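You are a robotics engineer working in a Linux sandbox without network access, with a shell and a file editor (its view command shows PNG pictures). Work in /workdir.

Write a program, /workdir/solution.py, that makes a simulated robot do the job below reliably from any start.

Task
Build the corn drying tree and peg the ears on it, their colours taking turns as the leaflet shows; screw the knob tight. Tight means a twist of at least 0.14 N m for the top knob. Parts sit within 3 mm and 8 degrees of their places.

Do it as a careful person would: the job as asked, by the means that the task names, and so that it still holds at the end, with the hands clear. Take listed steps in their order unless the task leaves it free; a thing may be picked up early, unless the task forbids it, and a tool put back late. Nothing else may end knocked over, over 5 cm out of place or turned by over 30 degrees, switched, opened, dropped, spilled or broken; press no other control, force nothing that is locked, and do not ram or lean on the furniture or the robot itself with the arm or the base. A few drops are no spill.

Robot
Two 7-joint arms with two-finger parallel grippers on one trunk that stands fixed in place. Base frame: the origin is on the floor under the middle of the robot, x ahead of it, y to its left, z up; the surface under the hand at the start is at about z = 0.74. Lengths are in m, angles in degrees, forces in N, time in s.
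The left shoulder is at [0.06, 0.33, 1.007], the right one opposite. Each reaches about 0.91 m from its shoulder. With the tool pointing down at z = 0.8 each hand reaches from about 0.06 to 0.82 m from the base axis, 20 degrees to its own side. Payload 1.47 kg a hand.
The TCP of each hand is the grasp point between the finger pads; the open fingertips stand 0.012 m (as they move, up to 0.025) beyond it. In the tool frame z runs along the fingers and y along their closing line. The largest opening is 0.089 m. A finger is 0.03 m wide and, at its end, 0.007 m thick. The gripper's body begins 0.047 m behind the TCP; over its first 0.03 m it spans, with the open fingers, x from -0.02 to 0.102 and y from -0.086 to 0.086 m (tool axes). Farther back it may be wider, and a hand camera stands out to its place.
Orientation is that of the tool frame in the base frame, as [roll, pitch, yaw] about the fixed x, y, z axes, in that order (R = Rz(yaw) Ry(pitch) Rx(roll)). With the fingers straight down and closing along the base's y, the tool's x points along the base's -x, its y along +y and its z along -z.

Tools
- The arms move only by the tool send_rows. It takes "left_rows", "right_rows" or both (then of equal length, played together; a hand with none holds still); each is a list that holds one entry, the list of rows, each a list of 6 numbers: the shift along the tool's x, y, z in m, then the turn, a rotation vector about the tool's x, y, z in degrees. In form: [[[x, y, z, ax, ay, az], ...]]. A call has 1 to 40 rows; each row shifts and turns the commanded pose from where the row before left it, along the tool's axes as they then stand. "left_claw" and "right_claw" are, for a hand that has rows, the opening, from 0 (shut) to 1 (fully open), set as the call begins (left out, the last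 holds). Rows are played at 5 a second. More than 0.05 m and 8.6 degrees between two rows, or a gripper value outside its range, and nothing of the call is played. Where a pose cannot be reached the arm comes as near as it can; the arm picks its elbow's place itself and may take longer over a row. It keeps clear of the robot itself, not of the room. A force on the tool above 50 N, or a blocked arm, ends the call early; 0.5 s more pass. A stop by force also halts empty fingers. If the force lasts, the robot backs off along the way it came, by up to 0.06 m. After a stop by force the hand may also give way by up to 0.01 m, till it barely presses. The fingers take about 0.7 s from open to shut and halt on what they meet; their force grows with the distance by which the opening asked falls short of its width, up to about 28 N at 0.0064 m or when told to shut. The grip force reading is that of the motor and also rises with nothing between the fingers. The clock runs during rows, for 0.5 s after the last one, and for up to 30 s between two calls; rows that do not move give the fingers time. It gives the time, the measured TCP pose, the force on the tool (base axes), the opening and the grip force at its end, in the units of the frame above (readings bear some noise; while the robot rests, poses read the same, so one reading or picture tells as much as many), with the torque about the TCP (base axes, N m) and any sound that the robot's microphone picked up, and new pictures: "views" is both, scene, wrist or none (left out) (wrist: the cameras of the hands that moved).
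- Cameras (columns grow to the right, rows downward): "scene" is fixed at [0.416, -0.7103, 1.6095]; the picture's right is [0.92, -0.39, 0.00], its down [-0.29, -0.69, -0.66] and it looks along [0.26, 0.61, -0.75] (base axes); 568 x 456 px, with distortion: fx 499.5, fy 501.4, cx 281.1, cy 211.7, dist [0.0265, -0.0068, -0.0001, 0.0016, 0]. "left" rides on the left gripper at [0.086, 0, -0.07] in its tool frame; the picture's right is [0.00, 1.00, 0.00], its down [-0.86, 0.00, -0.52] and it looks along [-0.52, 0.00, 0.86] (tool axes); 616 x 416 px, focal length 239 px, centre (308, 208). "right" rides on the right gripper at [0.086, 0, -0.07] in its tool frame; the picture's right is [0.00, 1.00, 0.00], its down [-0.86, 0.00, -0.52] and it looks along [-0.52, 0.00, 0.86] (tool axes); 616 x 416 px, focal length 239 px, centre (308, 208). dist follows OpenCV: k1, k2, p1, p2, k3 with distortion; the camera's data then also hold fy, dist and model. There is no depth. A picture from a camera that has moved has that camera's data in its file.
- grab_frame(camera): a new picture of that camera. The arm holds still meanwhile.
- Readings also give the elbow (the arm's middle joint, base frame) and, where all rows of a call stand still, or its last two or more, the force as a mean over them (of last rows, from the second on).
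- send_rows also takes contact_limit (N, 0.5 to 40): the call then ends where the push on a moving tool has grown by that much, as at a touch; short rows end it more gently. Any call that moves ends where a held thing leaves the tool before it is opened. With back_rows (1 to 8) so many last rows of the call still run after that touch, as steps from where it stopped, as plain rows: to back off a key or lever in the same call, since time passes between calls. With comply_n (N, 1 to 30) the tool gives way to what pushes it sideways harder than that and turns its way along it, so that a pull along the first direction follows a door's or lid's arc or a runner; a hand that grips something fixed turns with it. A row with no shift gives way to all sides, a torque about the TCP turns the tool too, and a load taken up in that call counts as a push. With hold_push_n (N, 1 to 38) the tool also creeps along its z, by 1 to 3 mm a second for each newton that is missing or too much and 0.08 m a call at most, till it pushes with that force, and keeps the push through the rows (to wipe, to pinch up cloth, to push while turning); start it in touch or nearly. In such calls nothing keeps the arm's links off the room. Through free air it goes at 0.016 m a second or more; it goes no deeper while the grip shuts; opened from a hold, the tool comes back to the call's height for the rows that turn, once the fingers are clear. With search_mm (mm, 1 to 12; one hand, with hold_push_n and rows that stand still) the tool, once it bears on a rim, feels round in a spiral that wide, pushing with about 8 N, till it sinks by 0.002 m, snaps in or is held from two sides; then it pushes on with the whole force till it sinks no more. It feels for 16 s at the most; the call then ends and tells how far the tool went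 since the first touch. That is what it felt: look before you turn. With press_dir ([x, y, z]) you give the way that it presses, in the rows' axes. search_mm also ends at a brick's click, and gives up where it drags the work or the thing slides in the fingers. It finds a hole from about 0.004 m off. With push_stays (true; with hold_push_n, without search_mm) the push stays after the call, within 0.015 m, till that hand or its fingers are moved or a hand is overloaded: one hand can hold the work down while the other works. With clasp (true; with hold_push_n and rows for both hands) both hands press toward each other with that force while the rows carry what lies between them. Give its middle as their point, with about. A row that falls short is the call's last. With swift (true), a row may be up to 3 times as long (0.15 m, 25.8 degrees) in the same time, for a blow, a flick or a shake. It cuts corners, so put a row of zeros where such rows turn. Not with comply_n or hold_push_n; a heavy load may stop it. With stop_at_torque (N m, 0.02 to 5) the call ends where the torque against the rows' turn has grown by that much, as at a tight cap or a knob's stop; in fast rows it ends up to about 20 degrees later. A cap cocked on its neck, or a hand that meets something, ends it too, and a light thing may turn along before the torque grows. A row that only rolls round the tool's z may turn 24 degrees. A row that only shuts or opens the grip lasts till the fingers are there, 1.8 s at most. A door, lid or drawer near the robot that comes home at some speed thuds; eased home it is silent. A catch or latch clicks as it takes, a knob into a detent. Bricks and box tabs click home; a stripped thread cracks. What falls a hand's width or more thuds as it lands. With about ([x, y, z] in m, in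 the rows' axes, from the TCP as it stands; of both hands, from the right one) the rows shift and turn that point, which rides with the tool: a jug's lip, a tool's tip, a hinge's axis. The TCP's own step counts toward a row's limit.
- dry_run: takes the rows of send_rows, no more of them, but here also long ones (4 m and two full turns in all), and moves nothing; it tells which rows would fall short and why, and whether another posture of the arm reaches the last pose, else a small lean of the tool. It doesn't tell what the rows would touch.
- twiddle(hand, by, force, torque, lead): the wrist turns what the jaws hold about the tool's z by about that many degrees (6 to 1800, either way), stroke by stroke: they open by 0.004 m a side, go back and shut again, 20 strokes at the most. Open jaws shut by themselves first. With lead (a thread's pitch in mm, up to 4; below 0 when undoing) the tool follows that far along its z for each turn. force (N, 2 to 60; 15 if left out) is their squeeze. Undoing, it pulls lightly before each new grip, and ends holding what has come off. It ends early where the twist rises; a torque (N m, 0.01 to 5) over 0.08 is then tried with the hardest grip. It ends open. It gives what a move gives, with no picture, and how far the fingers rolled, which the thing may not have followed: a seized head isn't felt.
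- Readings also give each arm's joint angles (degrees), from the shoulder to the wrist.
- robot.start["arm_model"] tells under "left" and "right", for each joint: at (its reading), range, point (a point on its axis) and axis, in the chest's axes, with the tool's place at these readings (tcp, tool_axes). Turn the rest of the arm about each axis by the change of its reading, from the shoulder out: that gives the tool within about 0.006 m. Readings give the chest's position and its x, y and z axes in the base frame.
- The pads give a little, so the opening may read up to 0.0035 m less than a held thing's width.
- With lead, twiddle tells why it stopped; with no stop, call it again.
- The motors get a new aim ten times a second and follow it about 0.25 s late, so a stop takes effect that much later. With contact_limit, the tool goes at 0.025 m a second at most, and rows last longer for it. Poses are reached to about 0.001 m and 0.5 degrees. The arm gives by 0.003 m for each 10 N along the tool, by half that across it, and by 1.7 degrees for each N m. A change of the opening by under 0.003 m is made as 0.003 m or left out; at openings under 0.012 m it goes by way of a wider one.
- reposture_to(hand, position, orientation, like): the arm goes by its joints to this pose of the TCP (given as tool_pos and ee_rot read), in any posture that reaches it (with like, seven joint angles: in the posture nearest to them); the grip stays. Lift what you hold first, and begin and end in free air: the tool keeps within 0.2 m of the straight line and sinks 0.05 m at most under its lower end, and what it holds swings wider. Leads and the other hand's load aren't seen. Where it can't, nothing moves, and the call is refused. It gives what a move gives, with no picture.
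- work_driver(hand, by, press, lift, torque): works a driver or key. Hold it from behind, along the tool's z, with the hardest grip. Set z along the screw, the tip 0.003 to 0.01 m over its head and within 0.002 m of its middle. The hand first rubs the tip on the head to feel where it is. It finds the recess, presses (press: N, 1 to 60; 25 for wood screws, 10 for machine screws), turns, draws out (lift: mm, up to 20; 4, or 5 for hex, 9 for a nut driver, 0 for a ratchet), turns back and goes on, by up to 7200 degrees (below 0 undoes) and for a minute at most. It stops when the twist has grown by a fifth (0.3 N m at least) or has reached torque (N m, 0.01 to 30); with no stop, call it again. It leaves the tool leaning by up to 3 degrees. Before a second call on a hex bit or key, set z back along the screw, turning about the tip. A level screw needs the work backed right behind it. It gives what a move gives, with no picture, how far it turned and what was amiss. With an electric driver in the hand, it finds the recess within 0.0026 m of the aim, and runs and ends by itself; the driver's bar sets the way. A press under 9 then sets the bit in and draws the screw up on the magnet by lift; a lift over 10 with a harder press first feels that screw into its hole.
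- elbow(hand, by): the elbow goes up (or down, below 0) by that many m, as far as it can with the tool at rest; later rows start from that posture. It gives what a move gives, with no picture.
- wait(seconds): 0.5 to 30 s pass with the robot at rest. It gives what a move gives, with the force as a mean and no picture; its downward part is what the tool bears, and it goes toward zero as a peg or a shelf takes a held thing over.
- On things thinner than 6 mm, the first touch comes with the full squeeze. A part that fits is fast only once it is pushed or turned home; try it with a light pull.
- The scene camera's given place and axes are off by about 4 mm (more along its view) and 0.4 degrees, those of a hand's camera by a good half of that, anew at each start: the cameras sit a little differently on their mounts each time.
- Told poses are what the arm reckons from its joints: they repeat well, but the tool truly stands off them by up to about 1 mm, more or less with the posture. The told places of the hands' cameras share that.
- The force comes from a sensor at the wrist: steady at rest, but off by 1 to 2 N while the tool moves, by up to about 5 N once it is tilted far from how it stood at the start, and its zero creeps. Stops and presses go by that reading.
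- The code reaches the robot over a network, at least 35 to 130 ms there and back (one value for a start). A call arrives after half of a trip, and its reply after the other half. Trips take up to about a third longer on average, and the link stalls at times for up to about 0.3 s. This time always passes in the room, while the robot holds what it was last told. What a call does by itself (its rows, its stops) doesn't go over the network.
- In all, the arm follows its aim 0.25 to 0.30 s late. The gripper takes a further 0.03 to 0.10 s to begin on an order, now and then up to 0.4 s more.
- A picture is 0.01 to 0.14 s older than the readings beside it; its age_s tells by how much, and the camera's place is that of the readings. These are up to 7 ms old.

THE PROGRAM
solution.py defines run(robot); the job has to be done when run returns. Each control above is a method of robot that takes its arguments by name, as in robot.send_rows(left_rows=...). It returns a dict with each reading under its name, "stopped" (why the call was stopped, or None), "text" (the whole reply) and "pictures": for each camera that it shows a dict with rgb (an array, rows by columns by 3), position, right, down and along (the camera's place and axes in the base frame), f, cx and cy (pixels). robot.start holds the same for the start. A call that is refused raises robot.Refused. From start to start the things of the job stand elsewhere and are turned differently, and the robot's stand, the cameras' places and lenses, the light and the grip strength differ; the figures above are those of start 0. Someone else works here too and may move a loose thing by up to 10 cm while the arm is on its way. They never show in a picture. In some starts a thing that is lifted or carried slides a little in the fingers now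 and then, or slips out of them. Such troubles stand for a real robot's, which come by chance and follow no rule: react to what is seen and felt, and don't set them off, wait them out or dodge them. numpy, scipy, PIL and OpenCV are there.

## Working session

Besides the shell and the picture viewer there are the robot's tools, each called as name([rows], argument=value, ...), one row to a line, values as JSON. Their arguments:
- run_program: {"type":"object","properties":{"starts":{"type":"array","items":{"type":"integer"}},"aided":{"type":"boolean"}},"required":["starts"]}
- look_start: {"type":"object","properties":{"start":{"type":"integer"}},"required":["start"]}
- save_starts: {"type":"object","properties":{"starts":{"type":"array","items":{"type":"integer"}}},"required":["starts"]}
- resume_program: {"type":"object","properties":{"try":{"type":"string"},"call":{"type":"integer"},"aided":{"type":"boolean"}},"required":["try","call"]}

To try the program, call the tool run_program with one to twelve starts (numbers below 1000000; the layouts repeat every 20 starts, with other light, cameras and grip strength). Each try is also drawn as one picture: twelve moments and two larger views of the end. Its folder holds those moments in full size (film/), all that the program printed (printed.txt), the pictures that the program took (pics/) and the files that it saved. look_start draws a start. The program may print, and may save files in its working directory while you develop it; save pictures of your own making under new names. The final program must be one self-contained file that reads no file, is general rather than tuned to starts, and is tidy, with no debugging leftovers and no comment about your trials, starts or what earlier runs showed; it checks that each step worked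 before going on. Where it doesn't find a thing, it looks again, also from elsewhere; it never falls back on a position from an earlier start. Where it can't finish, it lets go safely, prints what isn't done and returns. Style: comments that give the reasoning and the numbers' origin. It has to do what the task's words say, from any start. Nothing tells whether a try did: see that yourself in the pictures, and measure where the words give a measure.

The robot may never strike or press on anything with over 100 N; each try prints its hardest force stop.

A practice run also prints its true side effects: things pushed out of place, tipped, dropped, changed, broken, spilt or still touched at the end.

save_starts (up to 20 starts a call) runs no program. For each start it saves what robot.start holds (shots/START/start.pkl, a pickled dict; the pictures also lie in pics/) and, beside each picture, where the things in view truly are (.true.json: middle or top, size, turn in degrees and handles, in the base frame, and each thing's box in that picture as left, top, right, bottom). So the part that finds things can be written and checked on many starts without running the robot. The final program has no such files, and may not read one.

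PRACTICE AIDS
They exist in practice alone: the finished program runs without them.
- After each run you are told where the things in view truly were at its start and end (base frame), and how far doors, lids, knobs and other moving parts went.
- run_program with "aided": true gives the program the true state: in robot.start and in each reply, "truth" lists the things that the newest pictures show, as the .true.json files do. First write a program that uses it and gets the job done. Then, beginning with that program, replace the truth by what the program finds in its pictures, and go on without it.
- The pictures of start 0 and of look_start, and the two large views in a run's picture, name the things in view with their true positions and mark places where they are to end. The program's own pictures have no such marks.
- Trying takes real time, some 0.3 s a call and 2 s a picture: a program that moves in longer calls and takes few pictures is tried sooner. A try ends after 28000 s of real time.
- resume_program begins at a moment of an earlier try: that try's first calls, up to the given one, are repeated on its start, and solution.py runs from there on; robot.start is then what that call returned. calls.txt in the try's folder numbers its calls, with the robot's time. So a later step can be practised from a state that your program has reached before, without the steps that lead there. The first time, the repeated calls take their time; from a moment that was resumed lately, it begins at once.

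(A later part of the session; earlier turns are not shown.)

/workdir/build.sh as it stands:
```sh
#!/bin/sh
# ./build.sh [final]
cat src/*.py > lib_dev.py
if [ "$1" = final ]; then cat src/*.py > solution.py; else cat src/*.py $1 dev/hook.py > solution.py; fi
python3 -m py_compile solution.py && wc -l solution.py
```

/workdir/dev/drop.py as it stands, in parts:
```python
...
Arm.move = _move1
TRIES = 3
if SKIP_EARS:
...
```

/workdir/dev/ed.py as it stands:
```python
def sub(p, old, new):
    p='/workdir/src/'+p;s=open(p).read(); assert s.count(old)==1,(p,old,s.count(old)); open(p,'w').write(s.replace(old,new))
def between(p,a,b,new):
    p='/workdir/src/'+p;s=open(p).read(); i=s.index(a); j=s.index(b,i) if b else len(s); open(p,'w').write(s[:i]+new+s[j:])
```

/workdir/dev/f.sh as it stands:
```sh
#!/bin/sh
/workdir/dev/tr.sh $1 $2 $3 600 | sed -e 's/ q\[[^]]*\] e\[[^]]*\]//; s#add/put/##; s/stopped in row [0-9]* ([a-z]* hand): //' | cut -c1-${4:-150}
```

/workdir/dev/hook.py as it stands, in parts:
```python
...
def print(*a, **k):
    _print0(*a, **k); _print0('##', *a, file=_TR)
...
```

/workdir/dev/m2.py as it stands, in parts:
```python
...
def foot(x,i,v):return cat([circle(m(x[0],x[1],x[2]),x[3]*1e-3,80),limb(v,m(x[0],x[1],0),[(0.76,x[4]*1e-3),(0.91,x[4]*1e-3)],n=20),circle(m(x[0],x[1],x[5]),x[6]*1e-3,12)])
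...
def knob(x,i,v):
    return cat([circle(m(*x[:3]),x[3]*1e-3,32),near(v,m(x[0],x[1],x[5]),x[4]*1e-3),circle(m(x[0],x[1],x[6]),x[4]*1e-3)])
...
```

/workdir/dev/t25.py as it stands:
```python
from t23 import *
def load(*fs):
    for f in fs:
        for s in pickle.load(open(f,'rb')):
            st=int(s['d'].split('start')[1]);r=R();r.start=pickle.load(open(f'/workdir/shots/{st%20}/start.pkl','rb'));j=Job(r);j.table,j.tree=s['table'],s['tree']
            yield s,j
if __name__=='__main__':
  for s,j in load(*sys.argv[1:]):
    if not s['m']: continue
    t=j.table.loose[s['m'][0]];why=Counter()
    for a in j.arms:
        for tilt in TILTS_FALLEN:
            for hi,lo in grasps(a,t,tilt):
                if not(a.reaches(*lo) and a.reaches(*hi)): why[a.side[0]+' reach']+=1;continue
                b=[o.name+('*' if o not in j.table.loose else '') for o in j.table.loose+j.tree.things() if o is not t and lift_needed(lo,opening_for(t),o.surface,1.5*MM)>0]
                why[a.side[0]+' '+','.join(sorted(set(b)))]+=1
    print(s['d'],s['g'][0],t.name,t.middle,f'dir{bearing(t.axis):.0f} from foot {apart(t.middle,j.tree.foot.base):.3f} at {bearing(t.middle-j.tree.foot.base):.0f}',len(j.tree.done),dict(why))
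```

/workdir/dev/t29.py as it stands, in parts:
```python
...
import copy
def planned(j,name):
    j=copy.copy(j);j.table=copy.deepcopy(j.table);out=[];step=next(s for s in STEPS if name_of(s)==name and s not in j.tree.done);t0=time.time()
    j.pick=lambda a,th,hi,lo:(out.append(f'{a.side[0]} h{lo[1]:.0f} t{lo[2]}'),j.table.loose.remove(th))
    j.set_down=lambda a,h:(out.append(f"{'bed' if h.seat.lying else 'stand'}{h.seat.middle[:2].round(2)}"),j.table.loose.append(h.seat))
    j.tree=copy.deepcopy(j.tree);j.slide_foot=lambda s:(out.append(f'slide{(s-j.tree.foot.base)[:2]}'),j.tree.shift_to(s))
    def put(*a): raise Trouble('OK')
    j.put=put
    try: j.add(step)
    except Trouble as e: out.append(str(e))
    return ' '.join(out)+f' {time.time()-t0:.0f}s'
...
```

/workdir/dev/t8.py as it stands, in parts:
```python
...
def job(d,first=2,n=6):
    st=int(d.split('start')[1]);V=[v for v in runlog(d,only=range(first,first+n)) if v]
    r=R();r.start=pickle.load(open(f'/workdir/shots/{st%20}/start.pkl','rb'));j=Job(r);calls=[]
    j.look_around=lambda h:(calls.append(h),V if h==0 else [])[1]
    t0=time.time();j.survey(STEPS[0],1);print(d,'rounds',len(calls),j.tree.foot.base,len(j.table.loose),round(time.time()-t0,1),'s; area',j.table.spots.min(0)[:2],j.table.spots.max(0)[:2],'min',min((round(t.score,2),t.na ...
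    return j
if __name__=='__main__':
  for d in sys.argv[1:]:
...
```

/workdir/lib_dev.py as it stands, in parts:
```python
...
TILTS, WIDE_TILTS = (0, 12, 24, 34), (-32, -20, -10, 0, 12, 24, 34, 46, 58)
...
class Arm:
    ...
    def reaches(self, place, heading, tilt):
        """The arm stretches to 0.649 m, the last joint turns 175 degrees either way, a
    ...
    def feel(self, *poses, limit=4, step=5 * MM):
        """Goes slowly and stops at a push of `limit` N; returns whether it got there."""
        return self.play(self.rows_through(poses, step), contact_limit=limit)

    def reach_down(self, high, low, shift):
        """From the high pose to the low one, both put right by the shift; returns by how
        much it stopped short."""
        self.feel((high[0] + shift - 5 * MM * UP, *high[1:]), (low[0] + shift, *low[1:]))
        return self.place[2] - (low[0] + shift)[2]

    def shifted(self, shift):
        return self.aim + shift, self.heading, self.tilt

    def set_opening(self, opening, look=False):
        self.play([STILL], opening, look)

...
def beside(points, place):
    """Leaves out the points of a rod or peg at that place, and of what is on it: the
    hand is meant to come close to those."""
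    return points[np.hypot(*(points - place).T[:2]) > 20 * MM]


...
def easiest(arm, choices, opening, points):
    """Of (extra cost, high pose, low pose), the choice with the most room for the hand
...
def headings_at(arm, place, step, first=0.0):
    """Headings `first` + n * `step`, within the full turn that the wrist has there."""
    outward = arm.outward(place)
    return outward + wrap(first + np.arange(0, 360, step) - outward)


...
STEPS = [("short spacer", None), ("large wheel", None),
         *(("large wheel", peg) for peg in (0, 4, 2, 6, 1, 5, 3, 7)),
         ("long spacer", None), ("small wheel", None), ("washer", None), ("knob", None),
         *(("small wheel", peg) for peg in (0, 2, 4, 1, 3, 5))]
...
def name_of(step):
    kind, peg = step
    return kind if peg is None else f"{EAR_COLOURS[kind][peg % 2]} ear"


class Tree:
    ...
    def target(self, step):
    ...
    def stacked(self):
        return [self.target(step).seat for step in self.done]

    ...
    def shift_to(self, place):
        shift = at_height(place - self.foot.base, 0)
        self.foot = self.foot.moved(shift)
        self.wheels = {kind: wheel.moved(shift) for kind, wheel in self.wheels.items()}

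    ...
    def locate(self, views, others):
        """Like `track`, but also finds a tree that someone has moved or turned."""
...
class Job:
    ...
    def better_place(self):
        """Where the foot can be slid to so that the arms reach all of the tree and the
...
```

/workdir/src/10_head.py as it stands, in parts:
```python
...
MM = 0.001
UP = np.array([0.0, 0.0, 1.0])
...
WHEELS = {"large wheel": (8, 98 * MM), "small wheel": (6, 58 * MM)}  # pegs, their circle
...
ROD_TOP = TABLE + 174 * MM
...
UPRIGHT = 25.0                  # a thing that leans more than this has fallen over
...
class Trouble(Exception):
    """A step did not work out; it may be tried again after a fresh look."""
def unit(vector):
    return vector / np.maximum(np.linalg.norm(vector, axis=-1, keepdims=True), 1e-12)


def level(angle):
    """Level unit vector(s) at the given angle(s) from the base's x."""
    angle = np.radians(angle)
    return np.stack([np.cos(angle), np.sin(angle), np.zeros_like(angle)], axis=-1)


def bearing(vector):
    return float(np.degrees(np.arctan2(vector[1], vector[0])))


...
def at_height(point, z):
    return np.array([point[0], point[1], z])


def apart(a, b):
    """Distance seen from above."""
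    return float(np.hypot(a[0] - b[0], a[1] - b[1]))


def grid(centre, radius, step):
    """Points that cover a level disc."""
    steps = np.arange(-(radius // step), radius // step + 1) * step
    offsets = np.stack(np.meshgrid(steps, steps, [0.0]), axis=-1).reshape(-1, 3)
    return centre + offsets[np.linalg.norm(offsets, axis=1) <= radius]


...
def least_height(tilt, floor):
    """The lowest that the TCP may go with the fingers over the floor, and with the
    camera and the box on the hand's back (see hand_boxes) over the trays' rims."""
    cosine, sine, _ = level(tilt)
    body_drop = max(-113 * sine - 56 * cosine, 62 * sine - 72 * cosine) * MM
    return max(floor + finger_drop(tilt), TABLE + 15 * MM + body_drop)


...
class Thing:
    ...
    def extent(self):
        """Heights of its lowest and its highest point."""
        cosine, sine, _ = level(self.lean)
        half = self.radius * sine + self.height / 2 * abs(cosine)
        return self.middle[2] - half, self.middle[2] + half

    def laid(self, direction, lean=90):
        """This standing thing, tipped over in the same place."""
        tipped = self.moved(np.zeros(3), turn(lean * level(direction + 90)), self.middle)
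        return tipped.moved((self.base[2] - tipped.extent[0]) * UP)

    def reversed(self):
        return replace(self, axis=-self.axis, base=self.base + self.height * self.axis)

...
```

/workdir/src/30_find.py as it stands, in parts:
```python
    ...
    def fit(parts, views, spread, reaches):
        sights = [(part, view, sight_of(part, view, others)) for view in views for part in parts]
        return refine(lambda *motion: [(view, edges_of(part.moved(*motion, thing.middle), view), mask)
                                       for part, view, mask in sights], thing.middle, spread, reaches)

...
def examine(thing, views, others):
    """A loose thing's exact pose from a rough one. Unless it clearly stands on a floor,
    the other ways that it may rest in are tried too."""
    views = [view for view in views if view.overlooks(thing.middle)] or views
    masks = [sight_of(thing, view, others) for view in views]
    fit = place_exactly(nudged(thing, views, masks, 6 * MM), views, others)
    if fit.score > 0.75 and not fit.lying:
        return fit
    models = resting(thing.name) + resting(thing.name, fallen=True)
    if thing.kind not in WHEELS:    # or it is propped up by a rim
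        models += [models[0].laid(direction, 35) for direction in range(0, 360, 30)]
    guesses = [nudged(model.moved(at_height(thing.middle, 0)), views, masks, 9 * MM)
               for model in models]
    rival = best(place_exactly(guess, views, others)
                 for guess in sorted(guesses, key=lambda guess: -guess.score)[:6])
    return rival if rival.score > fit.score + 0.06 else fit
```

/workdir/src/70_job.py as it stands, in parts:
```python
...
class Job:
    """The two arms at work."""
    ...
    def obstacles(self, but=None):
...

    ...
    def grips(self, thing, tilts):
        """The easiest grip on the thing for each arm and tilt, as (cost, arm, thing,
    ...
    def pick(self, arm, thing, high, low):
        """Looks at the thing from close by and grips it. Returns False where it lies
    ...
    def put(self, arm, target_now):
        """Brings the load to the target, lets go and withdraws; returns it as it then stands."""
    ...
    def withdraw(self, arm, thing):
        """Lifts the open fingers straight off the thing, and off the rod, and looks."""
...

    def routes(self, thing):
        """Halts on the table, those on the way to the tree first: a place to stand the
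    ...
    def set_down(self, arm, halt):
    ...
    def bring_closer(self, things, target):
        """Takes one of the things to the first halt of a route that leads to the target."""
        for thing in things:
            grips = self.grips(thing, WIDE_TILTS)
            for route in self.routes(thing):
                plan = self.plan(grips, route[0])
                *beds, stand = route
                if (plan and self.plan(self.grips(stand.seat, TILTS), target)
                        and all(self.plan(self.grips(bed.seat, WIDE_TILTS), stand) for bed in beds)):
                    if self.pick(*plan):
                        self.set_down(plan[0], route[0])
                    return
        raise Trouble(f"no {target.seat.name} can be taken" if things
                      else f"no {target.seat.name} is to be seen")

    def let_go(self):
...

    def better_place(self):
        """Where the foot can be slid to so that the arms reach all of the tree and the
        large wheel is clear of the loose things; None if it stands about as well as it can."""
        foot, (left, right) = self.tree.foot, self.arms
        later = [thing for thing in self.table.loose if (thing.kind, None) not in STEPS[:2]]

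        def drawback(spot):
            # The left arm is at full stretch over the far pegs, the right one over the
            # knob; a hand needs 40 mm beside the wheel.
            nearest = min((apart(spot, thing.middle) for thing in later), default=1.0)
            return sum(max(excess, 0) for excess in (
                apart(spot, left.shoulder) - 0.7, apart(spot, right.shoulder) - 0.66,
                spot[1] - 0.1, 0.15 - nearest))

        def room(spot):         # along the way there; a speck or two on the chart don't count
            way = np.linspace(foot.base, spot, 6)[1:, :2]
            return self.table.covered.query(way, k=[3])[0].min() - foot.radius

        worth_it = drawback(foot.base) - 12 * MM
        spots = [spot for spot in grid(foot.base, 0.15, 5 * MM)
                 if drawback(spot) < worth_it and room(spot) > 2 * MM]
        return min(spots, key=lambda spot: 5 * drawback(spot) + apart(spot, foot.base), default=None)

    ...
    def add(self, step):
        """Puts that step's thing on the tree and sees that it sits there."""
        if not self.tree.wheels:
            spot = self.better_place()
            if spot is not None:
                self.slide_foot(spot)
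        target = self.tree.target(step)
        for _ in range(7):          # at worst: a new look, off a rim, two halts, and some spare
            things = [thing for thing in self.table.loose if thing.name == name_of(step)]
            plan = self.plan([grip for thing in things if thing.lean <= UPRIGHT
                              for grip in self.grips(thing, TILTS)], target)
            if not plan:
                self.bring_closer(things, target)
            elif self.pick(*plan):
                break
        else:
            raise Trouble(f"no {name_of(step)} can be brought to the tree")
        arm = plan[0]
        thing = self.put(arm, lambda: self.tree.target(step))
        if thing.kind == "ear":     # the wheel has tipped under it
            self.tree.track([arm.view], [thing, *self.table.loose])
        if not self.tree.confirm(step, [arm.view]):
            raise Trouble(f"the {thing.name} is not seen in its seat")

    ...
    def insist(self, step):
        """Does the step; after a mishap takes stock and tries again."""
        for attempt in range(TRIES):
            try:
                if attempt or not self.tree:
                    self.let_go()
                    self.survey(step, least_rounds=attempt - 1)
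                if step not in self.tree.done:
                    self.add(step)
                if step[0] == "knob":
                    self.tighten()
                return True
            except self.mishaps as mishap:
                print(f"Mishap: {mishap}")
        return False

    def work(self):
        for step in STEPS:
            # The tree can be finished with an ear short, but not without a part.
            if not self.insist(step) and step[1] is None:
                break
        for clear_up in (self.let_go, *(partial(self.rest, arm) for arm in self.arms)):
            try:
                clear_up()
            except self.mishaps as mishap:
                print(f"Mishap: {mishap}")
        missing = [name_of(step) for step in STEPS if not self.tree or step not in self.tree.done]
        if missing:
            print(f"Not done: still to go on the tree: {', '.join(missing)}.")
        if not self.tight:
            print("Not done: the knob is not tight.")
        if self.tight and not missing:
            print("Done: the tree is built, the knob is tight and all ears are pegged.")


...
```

```bash
cd /workdir && python3 - <<'EOF'
import sys;sys.path.insert(0,'dev')
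from ed import *
sub('30_find.py','if fit.score > 0.75 and not fit.lying:','if fit.score > (0.9 if thing.kind in WHEELS else 0.75) and not fit.lying:')
EOF
cd dev; cat > t30.py <<'EOF'
# cache the first survey of runs as /workdir/dev/cache/NN.pkl
from t8 import *
os.makedirs('cache',exist_ok=True)
for d in sys.argv[1:]:
    j=job(d);pickle.dump([dict(d=d,table=j.table,tree=j.tree)],open(f"cache/{int(d.split('start')[1])%20:02d}.pkl",'wb'))
EOF
(python3 t30.py 012_start8{0,1,2,3,4,5,6,7,8} 011_start69 > /tmp/a.txt 2>&1 & python3 t30.py 012_start90 010_start{51,32,33,34,35,56,38,59} 011_start77 > /tmp/b.txt 2>&1; wait); cat /tmp/a.txt /tmp/b.txt | sed 's/s; area.*min/ min/; s/np.float64//'
cat > t31.py <<'EOF'
# offline: random landing places near the tree: is there a plan?
from t29 import *
from t25 import load
rng=np.random.default_rng(1)
def build(j,upto):
    s=j.better_place()
    if s is not None:j.tree.shift_to(s)
    for step in STEPS[:STEPS.index((upto,None))]:
        tg=j.tree.target(step);j.table.loose.remove(next(t for t in j.table.loose if t.name==tg.seat.name))
        if tg.seat.kind in WHEELS:j.tree.wheels[tg.seat.kind]=tg.seat
        j.tree.done.append(step)
if __name__=='__main__':
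 for s,j in load(*sys.argv[2:]):
    name=sys.argv[1];build(j,name);t=next(t for t in j.table.loose if t.name==name);j.table.loose.remove(t)
    for r,ly in ((.098,0),(.098,1),(.115,0),(.13,1)):
        a=bearing(t.base-j.tree.foot.base)+rng.uniform(-40,40);x=replace(t,base=j.tree.foot.base+r*level(a));x=x.laid(rng.uniform(0,180)) if ly else x
        j.table.loose.append(x);print(s['d'][-2:],r,ly,planned(j,name),flush=True);j.table.loose.remove(x)
EOF
(python3 t31.py washer cache/0[0-4].pkl > /tmp/a.txt 2>&1 & python3 t31.py washer cache/0[5-9].pkl > /tmp/b.txt 2>&1; wait); cat /tmp/a.txt /tmp/b.txt
```

```text
012_start80 rounds 1 [ 0.616 -0.098  0.74 ] 20 20.6  min ((0.83), 'cream ear')
012_start81 rounds 1 [0.682 0.008 0.74 ] 20 16.5  min ((0.86), 'cream ear')
012_start82 rounds 1 [ 0.57  -0.033  0.74 ] 20 20.6  min ((0.87), 'yellow ear')
012_start83 rounds 1 [0.501 0.068 0.74 ] 20 22.5  min ((0.83), 'knob')
012_start84 rounds 1 [ 0.605 -0.058  0.74 ] 20 19.1  min ((0.86), 'red ear')
012_start85 rounds 1 [ 0.641 -0.04   0.74 ] 20 17.5  min ((0.82), 'cream ear')
012_start86 rounds 1 [0.599 0.049 0.74 ] 20 20.5  min ((0.83), 'cream ear')
012_start87 rounds 1 [0.562 0.094 0.74 ] 20 16.3  min ((0.89), 'yellow ear')
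012_start88 rounds 1 [ 0.515 -0.108  0.74 ] 20 15.9  min ((0.77), 'washer')
011_start69 rounds 1 [ 0.682 -0.177  0.74 ] 20 19.8  min ((0.84), 'cream ear')
012_start90 rounds 1 [0.592 0.016 0.74 ] 20 20.2  min ((0.89), 'cream ear')
010_start51 rounds 1 [ 0.572 -0.121  0.74 ] 20 19.8  min ((0.79), 'cream ear')
010_start32 rounds 1 [ 0.677 -0.039  0.74 ] 20 18.0  min ((0.83), 'cream ear')
010_start33 rounds 1 [ 0.664 -0.     0.74 ] 20 20.9  min ((0.83), 'cream ear')
010_start34 rounds 1 [0.588 0.015 0.74 ] 20 33.3  min ((0.86), 'knob')
010_start35 rounds 1 [ 0.625 -0.066  0.74 ] 20 18.3  min ((0.87), 'cream ear')
010_start56 rounds 1 [ 0.73  -0.083  0.74 ] 20 18.6  min ((0.83), 'cream ear')
010_start38 rounds 1 [ 0.604 -0.139  0.74 ] 20 10.0  min ((0.85), 'cream ear')
010_start59 rounds 1 [ 0.717 -0.087  0.74 ] 20 19.4  min ((0.83), 'yellow ear')
011_start77 rounds 1 [ 0.681 -0.129  0.74 ] 20 18.3  min ((0.72), 'short spacer')
80 0.098 0 no washer can be taken 5s
80 0.098 1 no washer can be taken 0s
80 0.115 0 no washer can be taken 4s
80 0.13 1 no washer can be taken 0s
81 0.098 0 no washer can be taken 6s
81 0.098 1 no washer can be taken 0s
81 0.115 0 l h-95 t58 stand[0.6  0.09] l h-75 t34 OK 9s
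81 0.13 1 no washer can be taken 0s
82 0.098 0 no washer can be taken 6s
82 0.098 1 no washer can be taken 0s
82 0.115 0 no washer can be taken 5s
82 0.13 1 no washer can be taken 0s
83 0.098 0 no washer can be taken 5s
83 0.098 1 no washer can be taken 0s
83 0.115 0 no washer can be taken 5s
83 0.13 1 no washer can be taken 0s
84 0.098 0 no washer can be taken 5s
84 0.098 1 no washer can be taken 0s
84 0.115 0 no washer can be taken 6s
84 0.13 1 r h175 t-32 stand[0.48 0.03] r h20 t12 OK 3s
85 0.098 0 no washer can be taken 6s
85 0.098 1 no washer can be taken 0s
85 0.115 0 no washer can be taken 5s
85 0.13 1 no washer can be taken 0s
86 0.098 0 no washer can be taken 6s
86 0.098 1 no washer can be taken 1s
86 0.115 0 r h5 t58 stand[0.45 0.09] l h15 t24 OK 8s
86 0.13 1 no washer can be taken 0s
87 0.098 0 no washer can be taken 6s
87 0.098 1 no washer can be taken 1s
87 0.115 0 no washer can be taken 5s
87 0.13 1 no washer can be taken 0s
88 0.098 0 no washer can be taken 6s
88 0.098 1 no washer can be taken 1s
88 0.115 0 no washer can be taken 5s
88 0.13 1 l h-183 t-10 bed[ 0.34 -0.09] l h-180 t-32 stand[ 0.34 -0.09] r h125 t0 OK 7s
69 0.098 0 no washer can be taken 4s
69 0.098 1 no washer can be taken 0s
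69 0.115 0 no washer can be taken 5s
69 0.13 1 l h-185 t-10 bed[ 0.44 -0.11] l h0 t58 stand[ 0.44 -0.11] r h-45 t12 OK 9s
```

```bash
cd /workdir && c(){ sed -e 's/ q\[[^]]*\] e\[[^]]*\]//; s#add/put/##; s/stopped in row [0-9]* ([a-z]* hand): //' | cut -c1-150; }; grep -h -A3 "slide_foot/set_opening.*w[0-9]\.\|add/slide_foot \[" runs/012_start81/trace.txt runs/010_start56/trace.txt runs/010_start59/trace.txt | c; grep -l "foot" dev/e*.py; grep -h -i "lift\|slide\|weigh" runs/00[1-6]*/printed.txt | head -20 | cut -c1-200
```

```text
56.6 r insist/add/slide_foot/set_opening [682.4   5.5 875.1] h-30 t24 w7.9 F[0.2 0.4 0.2] Tz0.01  
59.9 r work/insist/add/slide_foot [653.  -34.  876.2] h-30 t24 w7.9 F[ 4.4  7.2 -2.3] Tz0.02  
62.0 r insist/add/slide_foot/set_opening [653.7 -32.6 875.4] h-30 t24 w39.6 F[-0.1 -0.1 -0.2] Tz0.01  
63.9 r slide_foot/withdraw/_move1/move [652.7 -38.5 962.8] h-30 t24 w39.6 F[-0.2 -0.2 -0.1] Tz0.02 PIC9 
65.0 r slide_foot/withdraw/_move1/move [653.3 -33.6 961.8] h-30 t24 w39.6 F[-0.1 -0.4  0. ] Tz0.03 PIC10 
--
55.0 r insist/add/slide_foot/set_opening [729.6 -82.7 875.5] h60 t24 w7.9 F[ 1.4 -0.4 -0.2] Tz-0.03  
59.2 r work/insist/add/slide_foot [654.7 -48.8 876.2] h59 t24 w7.9 F[ 7.7 -4.8 -0.2] Tz-0.01  
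61.3 r insist/add/slide_foot/set_opening [655.9 -49.7 875.6] h59 t24 w39.6 F[-0.5 -0.3 -0.3] Tz-0.01  
63.1 r add/slide_foot/withdraw/move [650.  -42.2 961.8] h60 t24 w39.6 F[-0.3 -0.4 -0.5] Tz-0.01 PIC9 
64.2 r add/slide_foot/withdraw/move [654.7 -48.9 963.2] h59 t24 w39.6 F[-0.3  0.  -0.3] Tz-0.01 PIC10 
--
58.0 r insist/add/slide_foot/set_opening [717.3 -88.1 874.9] h60 t24 w8.0 F[-1.2  0.8 -0.2] Tz0.01  
62.1 r work/insist/add/slide_foot [652.4 -60.8 874.7] h59 t24 w8.0 F[ 4.2 -6.  -0.5] Tz-0.01  
63.5 r insist/add/slide_foot/set_opening [652.5 -61.  874.8] h59 t24 w39.7 F[ 0.4  0.3 -0.5] Tz0.01  
65.3 r add/slide_foot/withdraw/move [648.2 -53.8 963. ] h60 t24 w39.7 F[ 0.7  0.4 -0.8] Tz0.02 PIC9 
66.4 r add/slide_foot/withdraw/move [652.1 -61.  963. ] h59 t24 w39.7 F[ 0.5  0.5 -0.6] Tz0.01 PIC10 
dev/e2.py
dev/e4.py
dev/e5.py
r 17.6 weigh [ 0.4473 -0.0643  0.99  ] err [0.2 0.2 0.9] [ 0.11 -0.15  0.02]  F [ 0.2  0.2 -0.5] w 0.0251 
r 43.7 weigh [ 0.5379 -0.357   0.99  ] err [1.1 0.4 0.1] [-0.09  0.2  -0.04]  F [-0.5  0.2 -0.1] w 0.0308 
l 73.5 weigh [0.462  0.1272 0.99  ] err [-0.7  0.5  0.1] [0.05 0.09 0.2 ]  F [ 0.  -0.1 -0.1] w 0.03 
l 94.7 weigh [0.595  0.1543 0.99  ] err [-0.9  0.7  0.7] [-0.2 -0.1  0. ]  F [-0.3 -0.1 -0.2] w 0.0305 
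r 122.2 weigh [ 0.4445 -0.1767  0.99  ] err [0.9 1.  0.1] [0.1 0.  0.2]  F [ 0.1 -0.2  0. ] w 0.0259 
r 143.9 weigh [ 0.7198 -0.36    0.99  ] err [ 0.3  1.5 -0.4] [-0.  -0.2 -0.1]  F [ 0.1  0.  -1. ] w 0.0321 
r 165.7 weigh [ 0.4457 -0.1203  0.99  ] err [0.4 1.7 0.9] [ 0.1 -0.1 -0.1]  F [-0.2  0.  -0.1] w 0.024 
r 185.8 weigh [ 0.449  -0.0074  0.99  ] err [0.8 0.8 1.1] [ 0.   0.1 -0.1]  F [ 0.2 -0.1 -0.2] w 0.03 
```

```bash
cd /workdir && cat > /tmp/e.py <<'EOF'
import sys;sys.path.insert(0,'dev')
from ed import *
between('70_job.py','    def better_place(','        thing = self.put(arm, lambda: self.tree','''    def better_place(self, hemmed_in):
        """Where the foot can be slid to so that the arms reach all of the tree and the
        large wheel is clear of the loose things; None if it stands about as well as it can."""
        foot, (left, right) = self.tree.foot, self.arms
        later = [thing for thing in self.table.loose
                 if (thing.kind, None) not in STEPS[:2] and thing not in hemmed_in]

        def drawback(spot):
            def gap(things):
                return min((apart(spot, thing.middle) for thing in things), default=1.0)

            # The left arm is at full stretch over the far pegs, the right one over the
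            # knob. A hand needs 40 mm beside the wheel, and more for what has fallen there.
            return sum(max(excess, 0) for excess in (
                apart(spot, left.shoulder) - 0.7, apart(spot, right.shoulder) - 0.66,
                spot[1] - 0.1, 0.15 - gap(later), 0.8 * (0.2 - gap(hemmed_in))))

        def room(spot):         # along the way there; a speck or two on the chart don't count
            way = np.linspace(foot.base, spot, 6)[1:]
            return min([self.table.covered.query(way[:, :2], k=[3])[0].min(),
                        *(apart(point, thing.middle) for point in way for thing in hemmed_in)])

        worth_it = drawback(foot.base) - 12 * MM
        spots = [spot for spot in grid(foot.base, 0.15, 5 * MM)
                 if drawback(spot) < worth_it and room(spot) > foot.radius + 2 * MM]
        return min(spots, key=lambda spot: 5 * drawback(spot) + apart(spot, foot.base), default=None)

    def slide_foot(self, hemmed_in=()):
        """Slides the foot to a better place, if any; returns whether it did. It is too heavy
        to carry. Pushed by a finger's face on its rod, and eased upward, it doesn't tip."""
        foot, opening, spot = self.tree.foot, 40 * MM, self.better_place(hemmed_in)
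        bare_from = max([ROD_TOP - 66 * MM, *(thing.extent[1] for thing in self.tree.stacked())])
        if spot is None or bare_from > ROD_TOP:
            return False
        shift, points = spot - foot.base, beside(self.obstacles(), foot.base)
        for arm in reversed(self.arms):
            choices = []
            for heading, tilt in itertools.product(headings_at(arm, spot, 10), TILTS[:3]):
                high, low = ((at_height(foot.base, least_height(tilt, floor)), heading, tilt)
                             for floor in (ROD_TOP + 17 * MM, bare_from + MM))
                if arm.reaches(high[0] + shift, heading, tilt):
                    choices.append((8 * abs(level(heading) @ unit(shift)), high, low))
            choice = easiest(arm, choices, opening, np.vstack([points, self.table.scenery - shift]))
            if choice:
                break
        else:
            return False
        self.travel(arm, choice[1], opening, look=True)
        if (not self.tree.locate([arm.view], self.table.loose)
                or apart(self.tree.foot.base, foot.base) > 5 * MM):
            raise Trouble("the foot is no longer where it was")
        arm.reach_down(*choice[1:], self.tree.foot.base - foot.base)
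        arm.set_opening(0)
        if arm.opening > 4 * MM:    # sliding takes about 9 N
            arm.feel(arm.shifted(2 * MM * UP), arm.shifted(shift + 2 * MM * UP), arm.shifted(shift),
                     limit=30)
        arm.set_opening(opening)
        self.tree.shift_to(arm.place)
        self.withdraw(arm, self.tree.foot)
        if not self.tree.locate([arm.view], self.table.loose):
            raise Trouble("the foot did not come along")
        return True

    def take(self, step):
        """Gets that step's thing into a hand that can put it on the tree; returns the arm."""
        for _ in range(8):          # at worst: free of the tree and a rim, a new look, two halts
            target = self.tree.target(step)
            things = [thing for thing in self.table.loose if thing.name == name_of(step)]
            if not things:
                raise Trouble(f"no {name_of(step)} is to be seen")
            plan = self.plan([grip for thing in things if thing.lean <= UPRIGHT
                              for grip in self.grips(thing, TILTS)], target)
            if plan and self.pick(*plan):
                return plan[0]
            if not (plan or self.bring_closer(things, target) or self.slide_foot(things)):
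                break
        raise Trouble(f"no {name_of(step)} can be brought to the tree")

    def add(self, step):
        """Puts that step's thing on the tree and sees that it sits there."""
        if not self.tree.wheels:
            self.slide_foot()
        arm = self.take(step)
''')
sub('70_job.py','''                        self.set_down(plan[0], route[0])
                    return
        raise Trouble(f"no {target.seat.name} can be taken" if things
                      else f"no {target.seat.name} is to be seen")
''','''                        self.set_down(plan[0], route[0])
                    return True
        return False
''')
sub('70_job.py','''first halt of a route that leads to the target."""''','''first halt of a route that leads to the target;
        returns whether there is one."""''')
sub('70_job.py','''            grips = self.grips(thing, WIDE_TILTS)
            for route in self.routes(thing):''','''            grips = self.grips(thing, WIDE_TILTS)
            for route in self.routes(thing) if grips else []:''')
EOF
python3 /tmp/e.py; cd dev; sed -i 's/j.better_place()/j.better_place(())/' t8.py t31.py; python3 - <<'EOF'
s=open('t29.py').read()
s=s.replace("j.slide_foot=lambda s:(out.append(f'slide{(s-j.tree.foot.base)[:2]}'),j.tree.shift_to(s))","""j.slide_foot=lambda h=():slide(j,h,out)""")
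s=s.replace("def planned","""class Go(Exception):pass
def slide(j,h,out):
    def travel(a,p,*_,**k): raise Go(f'{a.side[0]} h{p[1]:.0f} t{p[2]}')
    j.travel=travel
    try: return Job.slide_foot(j,h)
    except Go as e: s=j.better_place(h);out.append(f'slide{(s-j.tree.foot.base)[:2]} {e};');j.tree.shift_to(s);return True
def planned""")
s=s.replace("    def put(*a): raise Trouble('OK')","    def put(*a): raise Trouble('OK')").replace("except Trouble as e: out.append(str(e))","except Trouble as e: out.append('OK' if 'OK' in str(e) else f'FAIL {j.better_place([t for t in j.table.loose if t.name==name])}')")
open('t29.py','w').write(s)
EOF
(python3 t31.py washer cache/0[0-4].pkl > /tmp/a.txt 2>&1 & python3 t31.py knob cache/0[5-9].pkl > /tmp/b.txt 2>&1; wait); cat /tmp/a.txt /tmp/b.txt
```

```text
80 0.098 0 slide[0.035 0.06 ] r h-30 t0; l h-5 t24 OK 6s
80 0.098 1 slide[0.01  0.105] r h-10 t0; l h26 t12 bed[ 0.54 -0.15] r h90 t58 stand[ 0.54 -0.15] r h-35 t0 OK 19s
80 0.115 0 slide[0.015 0.095] r h-10 t0; r h15 t0 OK 5s
80 0.13 1 slide[0.035 0.06 ] r h-30 t0; r h76 t0 bed[ 0.54 -0.15] r h-90 t-32 stand[ 0.54 -0.15] r h85 t12 OK 25s
81 0.098 0 FAIL None 6s
81 0.098 1 FAIL None 1s
81 0.115 0 l h-95 t58 stand[0.6  0.09] l h-75 t34 OK 8s
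81 0.13 1 FAIL None 0s
82 0.098 0 slide[ 0.08  -0.005] r h90 t0; r h-35 t12 OK 7s
82 0.098 1 slide[0.06  0.035] r h120 t0; l h-125 t-10 bed[ 0.48 -0.09] r h150 t-32 stand[ 0.48 -0.09] r h-15 t12 OK 16s
82 0.115 0 slide[ 0.08  -0.005] r h90 t0; r h45 t0 OK 6s
82 0.13 1 slide[ 0.07 -0.01] r h80 t0; r h73 t-32 stand[0.45 0.  ] r h38 t0 OK 2s
83 0.098 0 slide[ 0.1  -0.02] r h80 t0; l h-45 t0 OK 6s
83 0.098 1 slide[ 0.1   -0.025] r h80 t0; r h135 t-32 stand[0.42 0.06] l h-60 t0 OK 3s
83 0.115 0 slide[0.085 0.   ] r h90 t0; l h-35 t0 OK 6s
83 0.13 1 slide[0.07 0.01] r h100 t0; r h177 t-32 stand[0.39 0.03] l h-38 t0 OK 3s
84 0.098 0 slide[-0.025  0.135] r h10 t0; r h25 t0 OK 6s
84 0.098 1 slide[0.05 0.02] r h110 t0; slide[-0.075  0.115] r h30 t12; r h97 t58 bed[ 0.54 -0.09] r h150 t-32 stand[ 0.54 -0.09] r h5 t12 OK 55s
84 0.115 0 slide[0.045 0.01 ] r h100 t0; l h15 t24 OK 7s
84 0.13 1 r h175 t-32 stand[0.48 0.03] r h20 t12 OK 3s
85 0.098 0 slide[-0.03 -0.06] r h-30 t0; l h-105 t58 stand[0.54 0.03] r h-35 t24 OK 15s
85 0.098 1 slide[-0.055  0.11 ] r h30 t12; FAIL None 1s
85 0.115 0 slide[-0.055  0.11 ] r h30 t12; r h85 t34 OK 7s
85 0.13 1 slide[-0.03 -0.06] r h-30 t0; l h-104 t58 stand[0.54 0.03] r h-29 t24 OK 4s
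86 0.098 0 slide[ 0.055 -0.09 ] r h30 t12; r h-15 t24 OK 7s
86 0.098 1 slide[ 0.035 -0.12 ] r h20 t12; l h99 t-32 stand[0.51 0.06] r h84 t0 OK 3s
86 0.115 0 l h-65 t34 OK 2s
86 0.13 1 slide[ 0.055 -0.09 ] r h30 t12; l h-83 t12 bed[0.48 0.03] r h180 t-32 stand[0.48 0.03] r h75 t12 OK 41s
87 0.098 0 slide[ 0.07  -0.095] r h40 t12; l h25 t12 OK 6s
87 0.098 1 slide[ 0.085 -0.12 ] r h40 t12; r h55 t-10 bed[0.51 0.03] r h-30 t58 stand[0.51 0.03] r h-5 t24 OK 31s
87 0.115 0 r h165 t-32 stand[0.4  0.03] l h-115 t0 OK 6s
87 0.13 1 slide[ 0.045 -0.06 ] r h40 t12; l h-107 t0 bed[0.41 0.09] r h-0 t58 stand[0.41 0.09] l h-55 t0 OK 29s
88 0.098 0 slide[0.135 0.06 ] r h110 t0; r h45 t0 OK 7s
88 0.098 1 slide[0.135 0.06 ] r h110 t0; r h135 t-32 stand[ 0.48 -0.03] l h-60 t12 OK 3s
88 0.115 0 slide[0.13  0.055] r h110 t0; r h35 t0 OK 7s
88 0.13 1 r h177 t-32 stand[0.45 0.03] r h122 t0 OK 3s
69 0.098 0 slide[0.025 0.03 ] r h-40 t0; l h-5 t34 OK 7s
69 0.098 1 slide[0.025 0.025] r h-40 t0; FAIL None 1s
69 0.115 0 r h-15 t34 OK 2s
69 0.13 1 slide[-0.04  -0.045] r h-40 t0; FAIL None 1s
```

```bash
cd /workdir && cat > /tmp/e.py <<'EOF'
import sys;sys.path.insert(0,'dev')
from ed import *
sub('70_job.py','''        for step in STEPS:
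            # The tree can be finished with an ear short, but not without a part.
            if not self.insist(step) and step[1] is None:
                break
''','''        # The tree can be built on with an ear short, but not without a part. That ear gets
        # a second turn once the others are out of the way.
        for step in STEPS + STEPS:
            if not self.insist(step) and step[1] is None:
                break
''')
sub('70_job.py','''                if step[0] == "knob":
''','''                if step[0] == "knob" and not self.tight:
''')
sub('70_job.py','''        missing = [name_of(step) for step in STEPS if not self.tree or step not in self.tree.done]
        if missing:
            print(f"Not done: still to go on the tree: {', '.join(missing)}.")
''','''        missing = Counter(name_of(step) for step in STEPS
                          if not self.tree or step not in self.tree.done)
        if missing:
            print("Not done: the tree lacks",
                  ", ".join(f"{count} x {name}" for name, count in missing.items()))
''')
EOF
python3 /tmp/e.py; sed -i "s/^P_DROP = .*/P_DROP = {'short spacer': .45, 'long spacer': 0, 'washer': .5, 'knob': .9, 'large wheel': .3, 'small wheel': .3}/; s/^SKIP_EARS = .*/SKIP_EARS = False/; s/^TRIES = 3/TRIES = 4/" dev/drop.py; ./build.sh dev/drop.py
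```

```text
1739 solution.py
```

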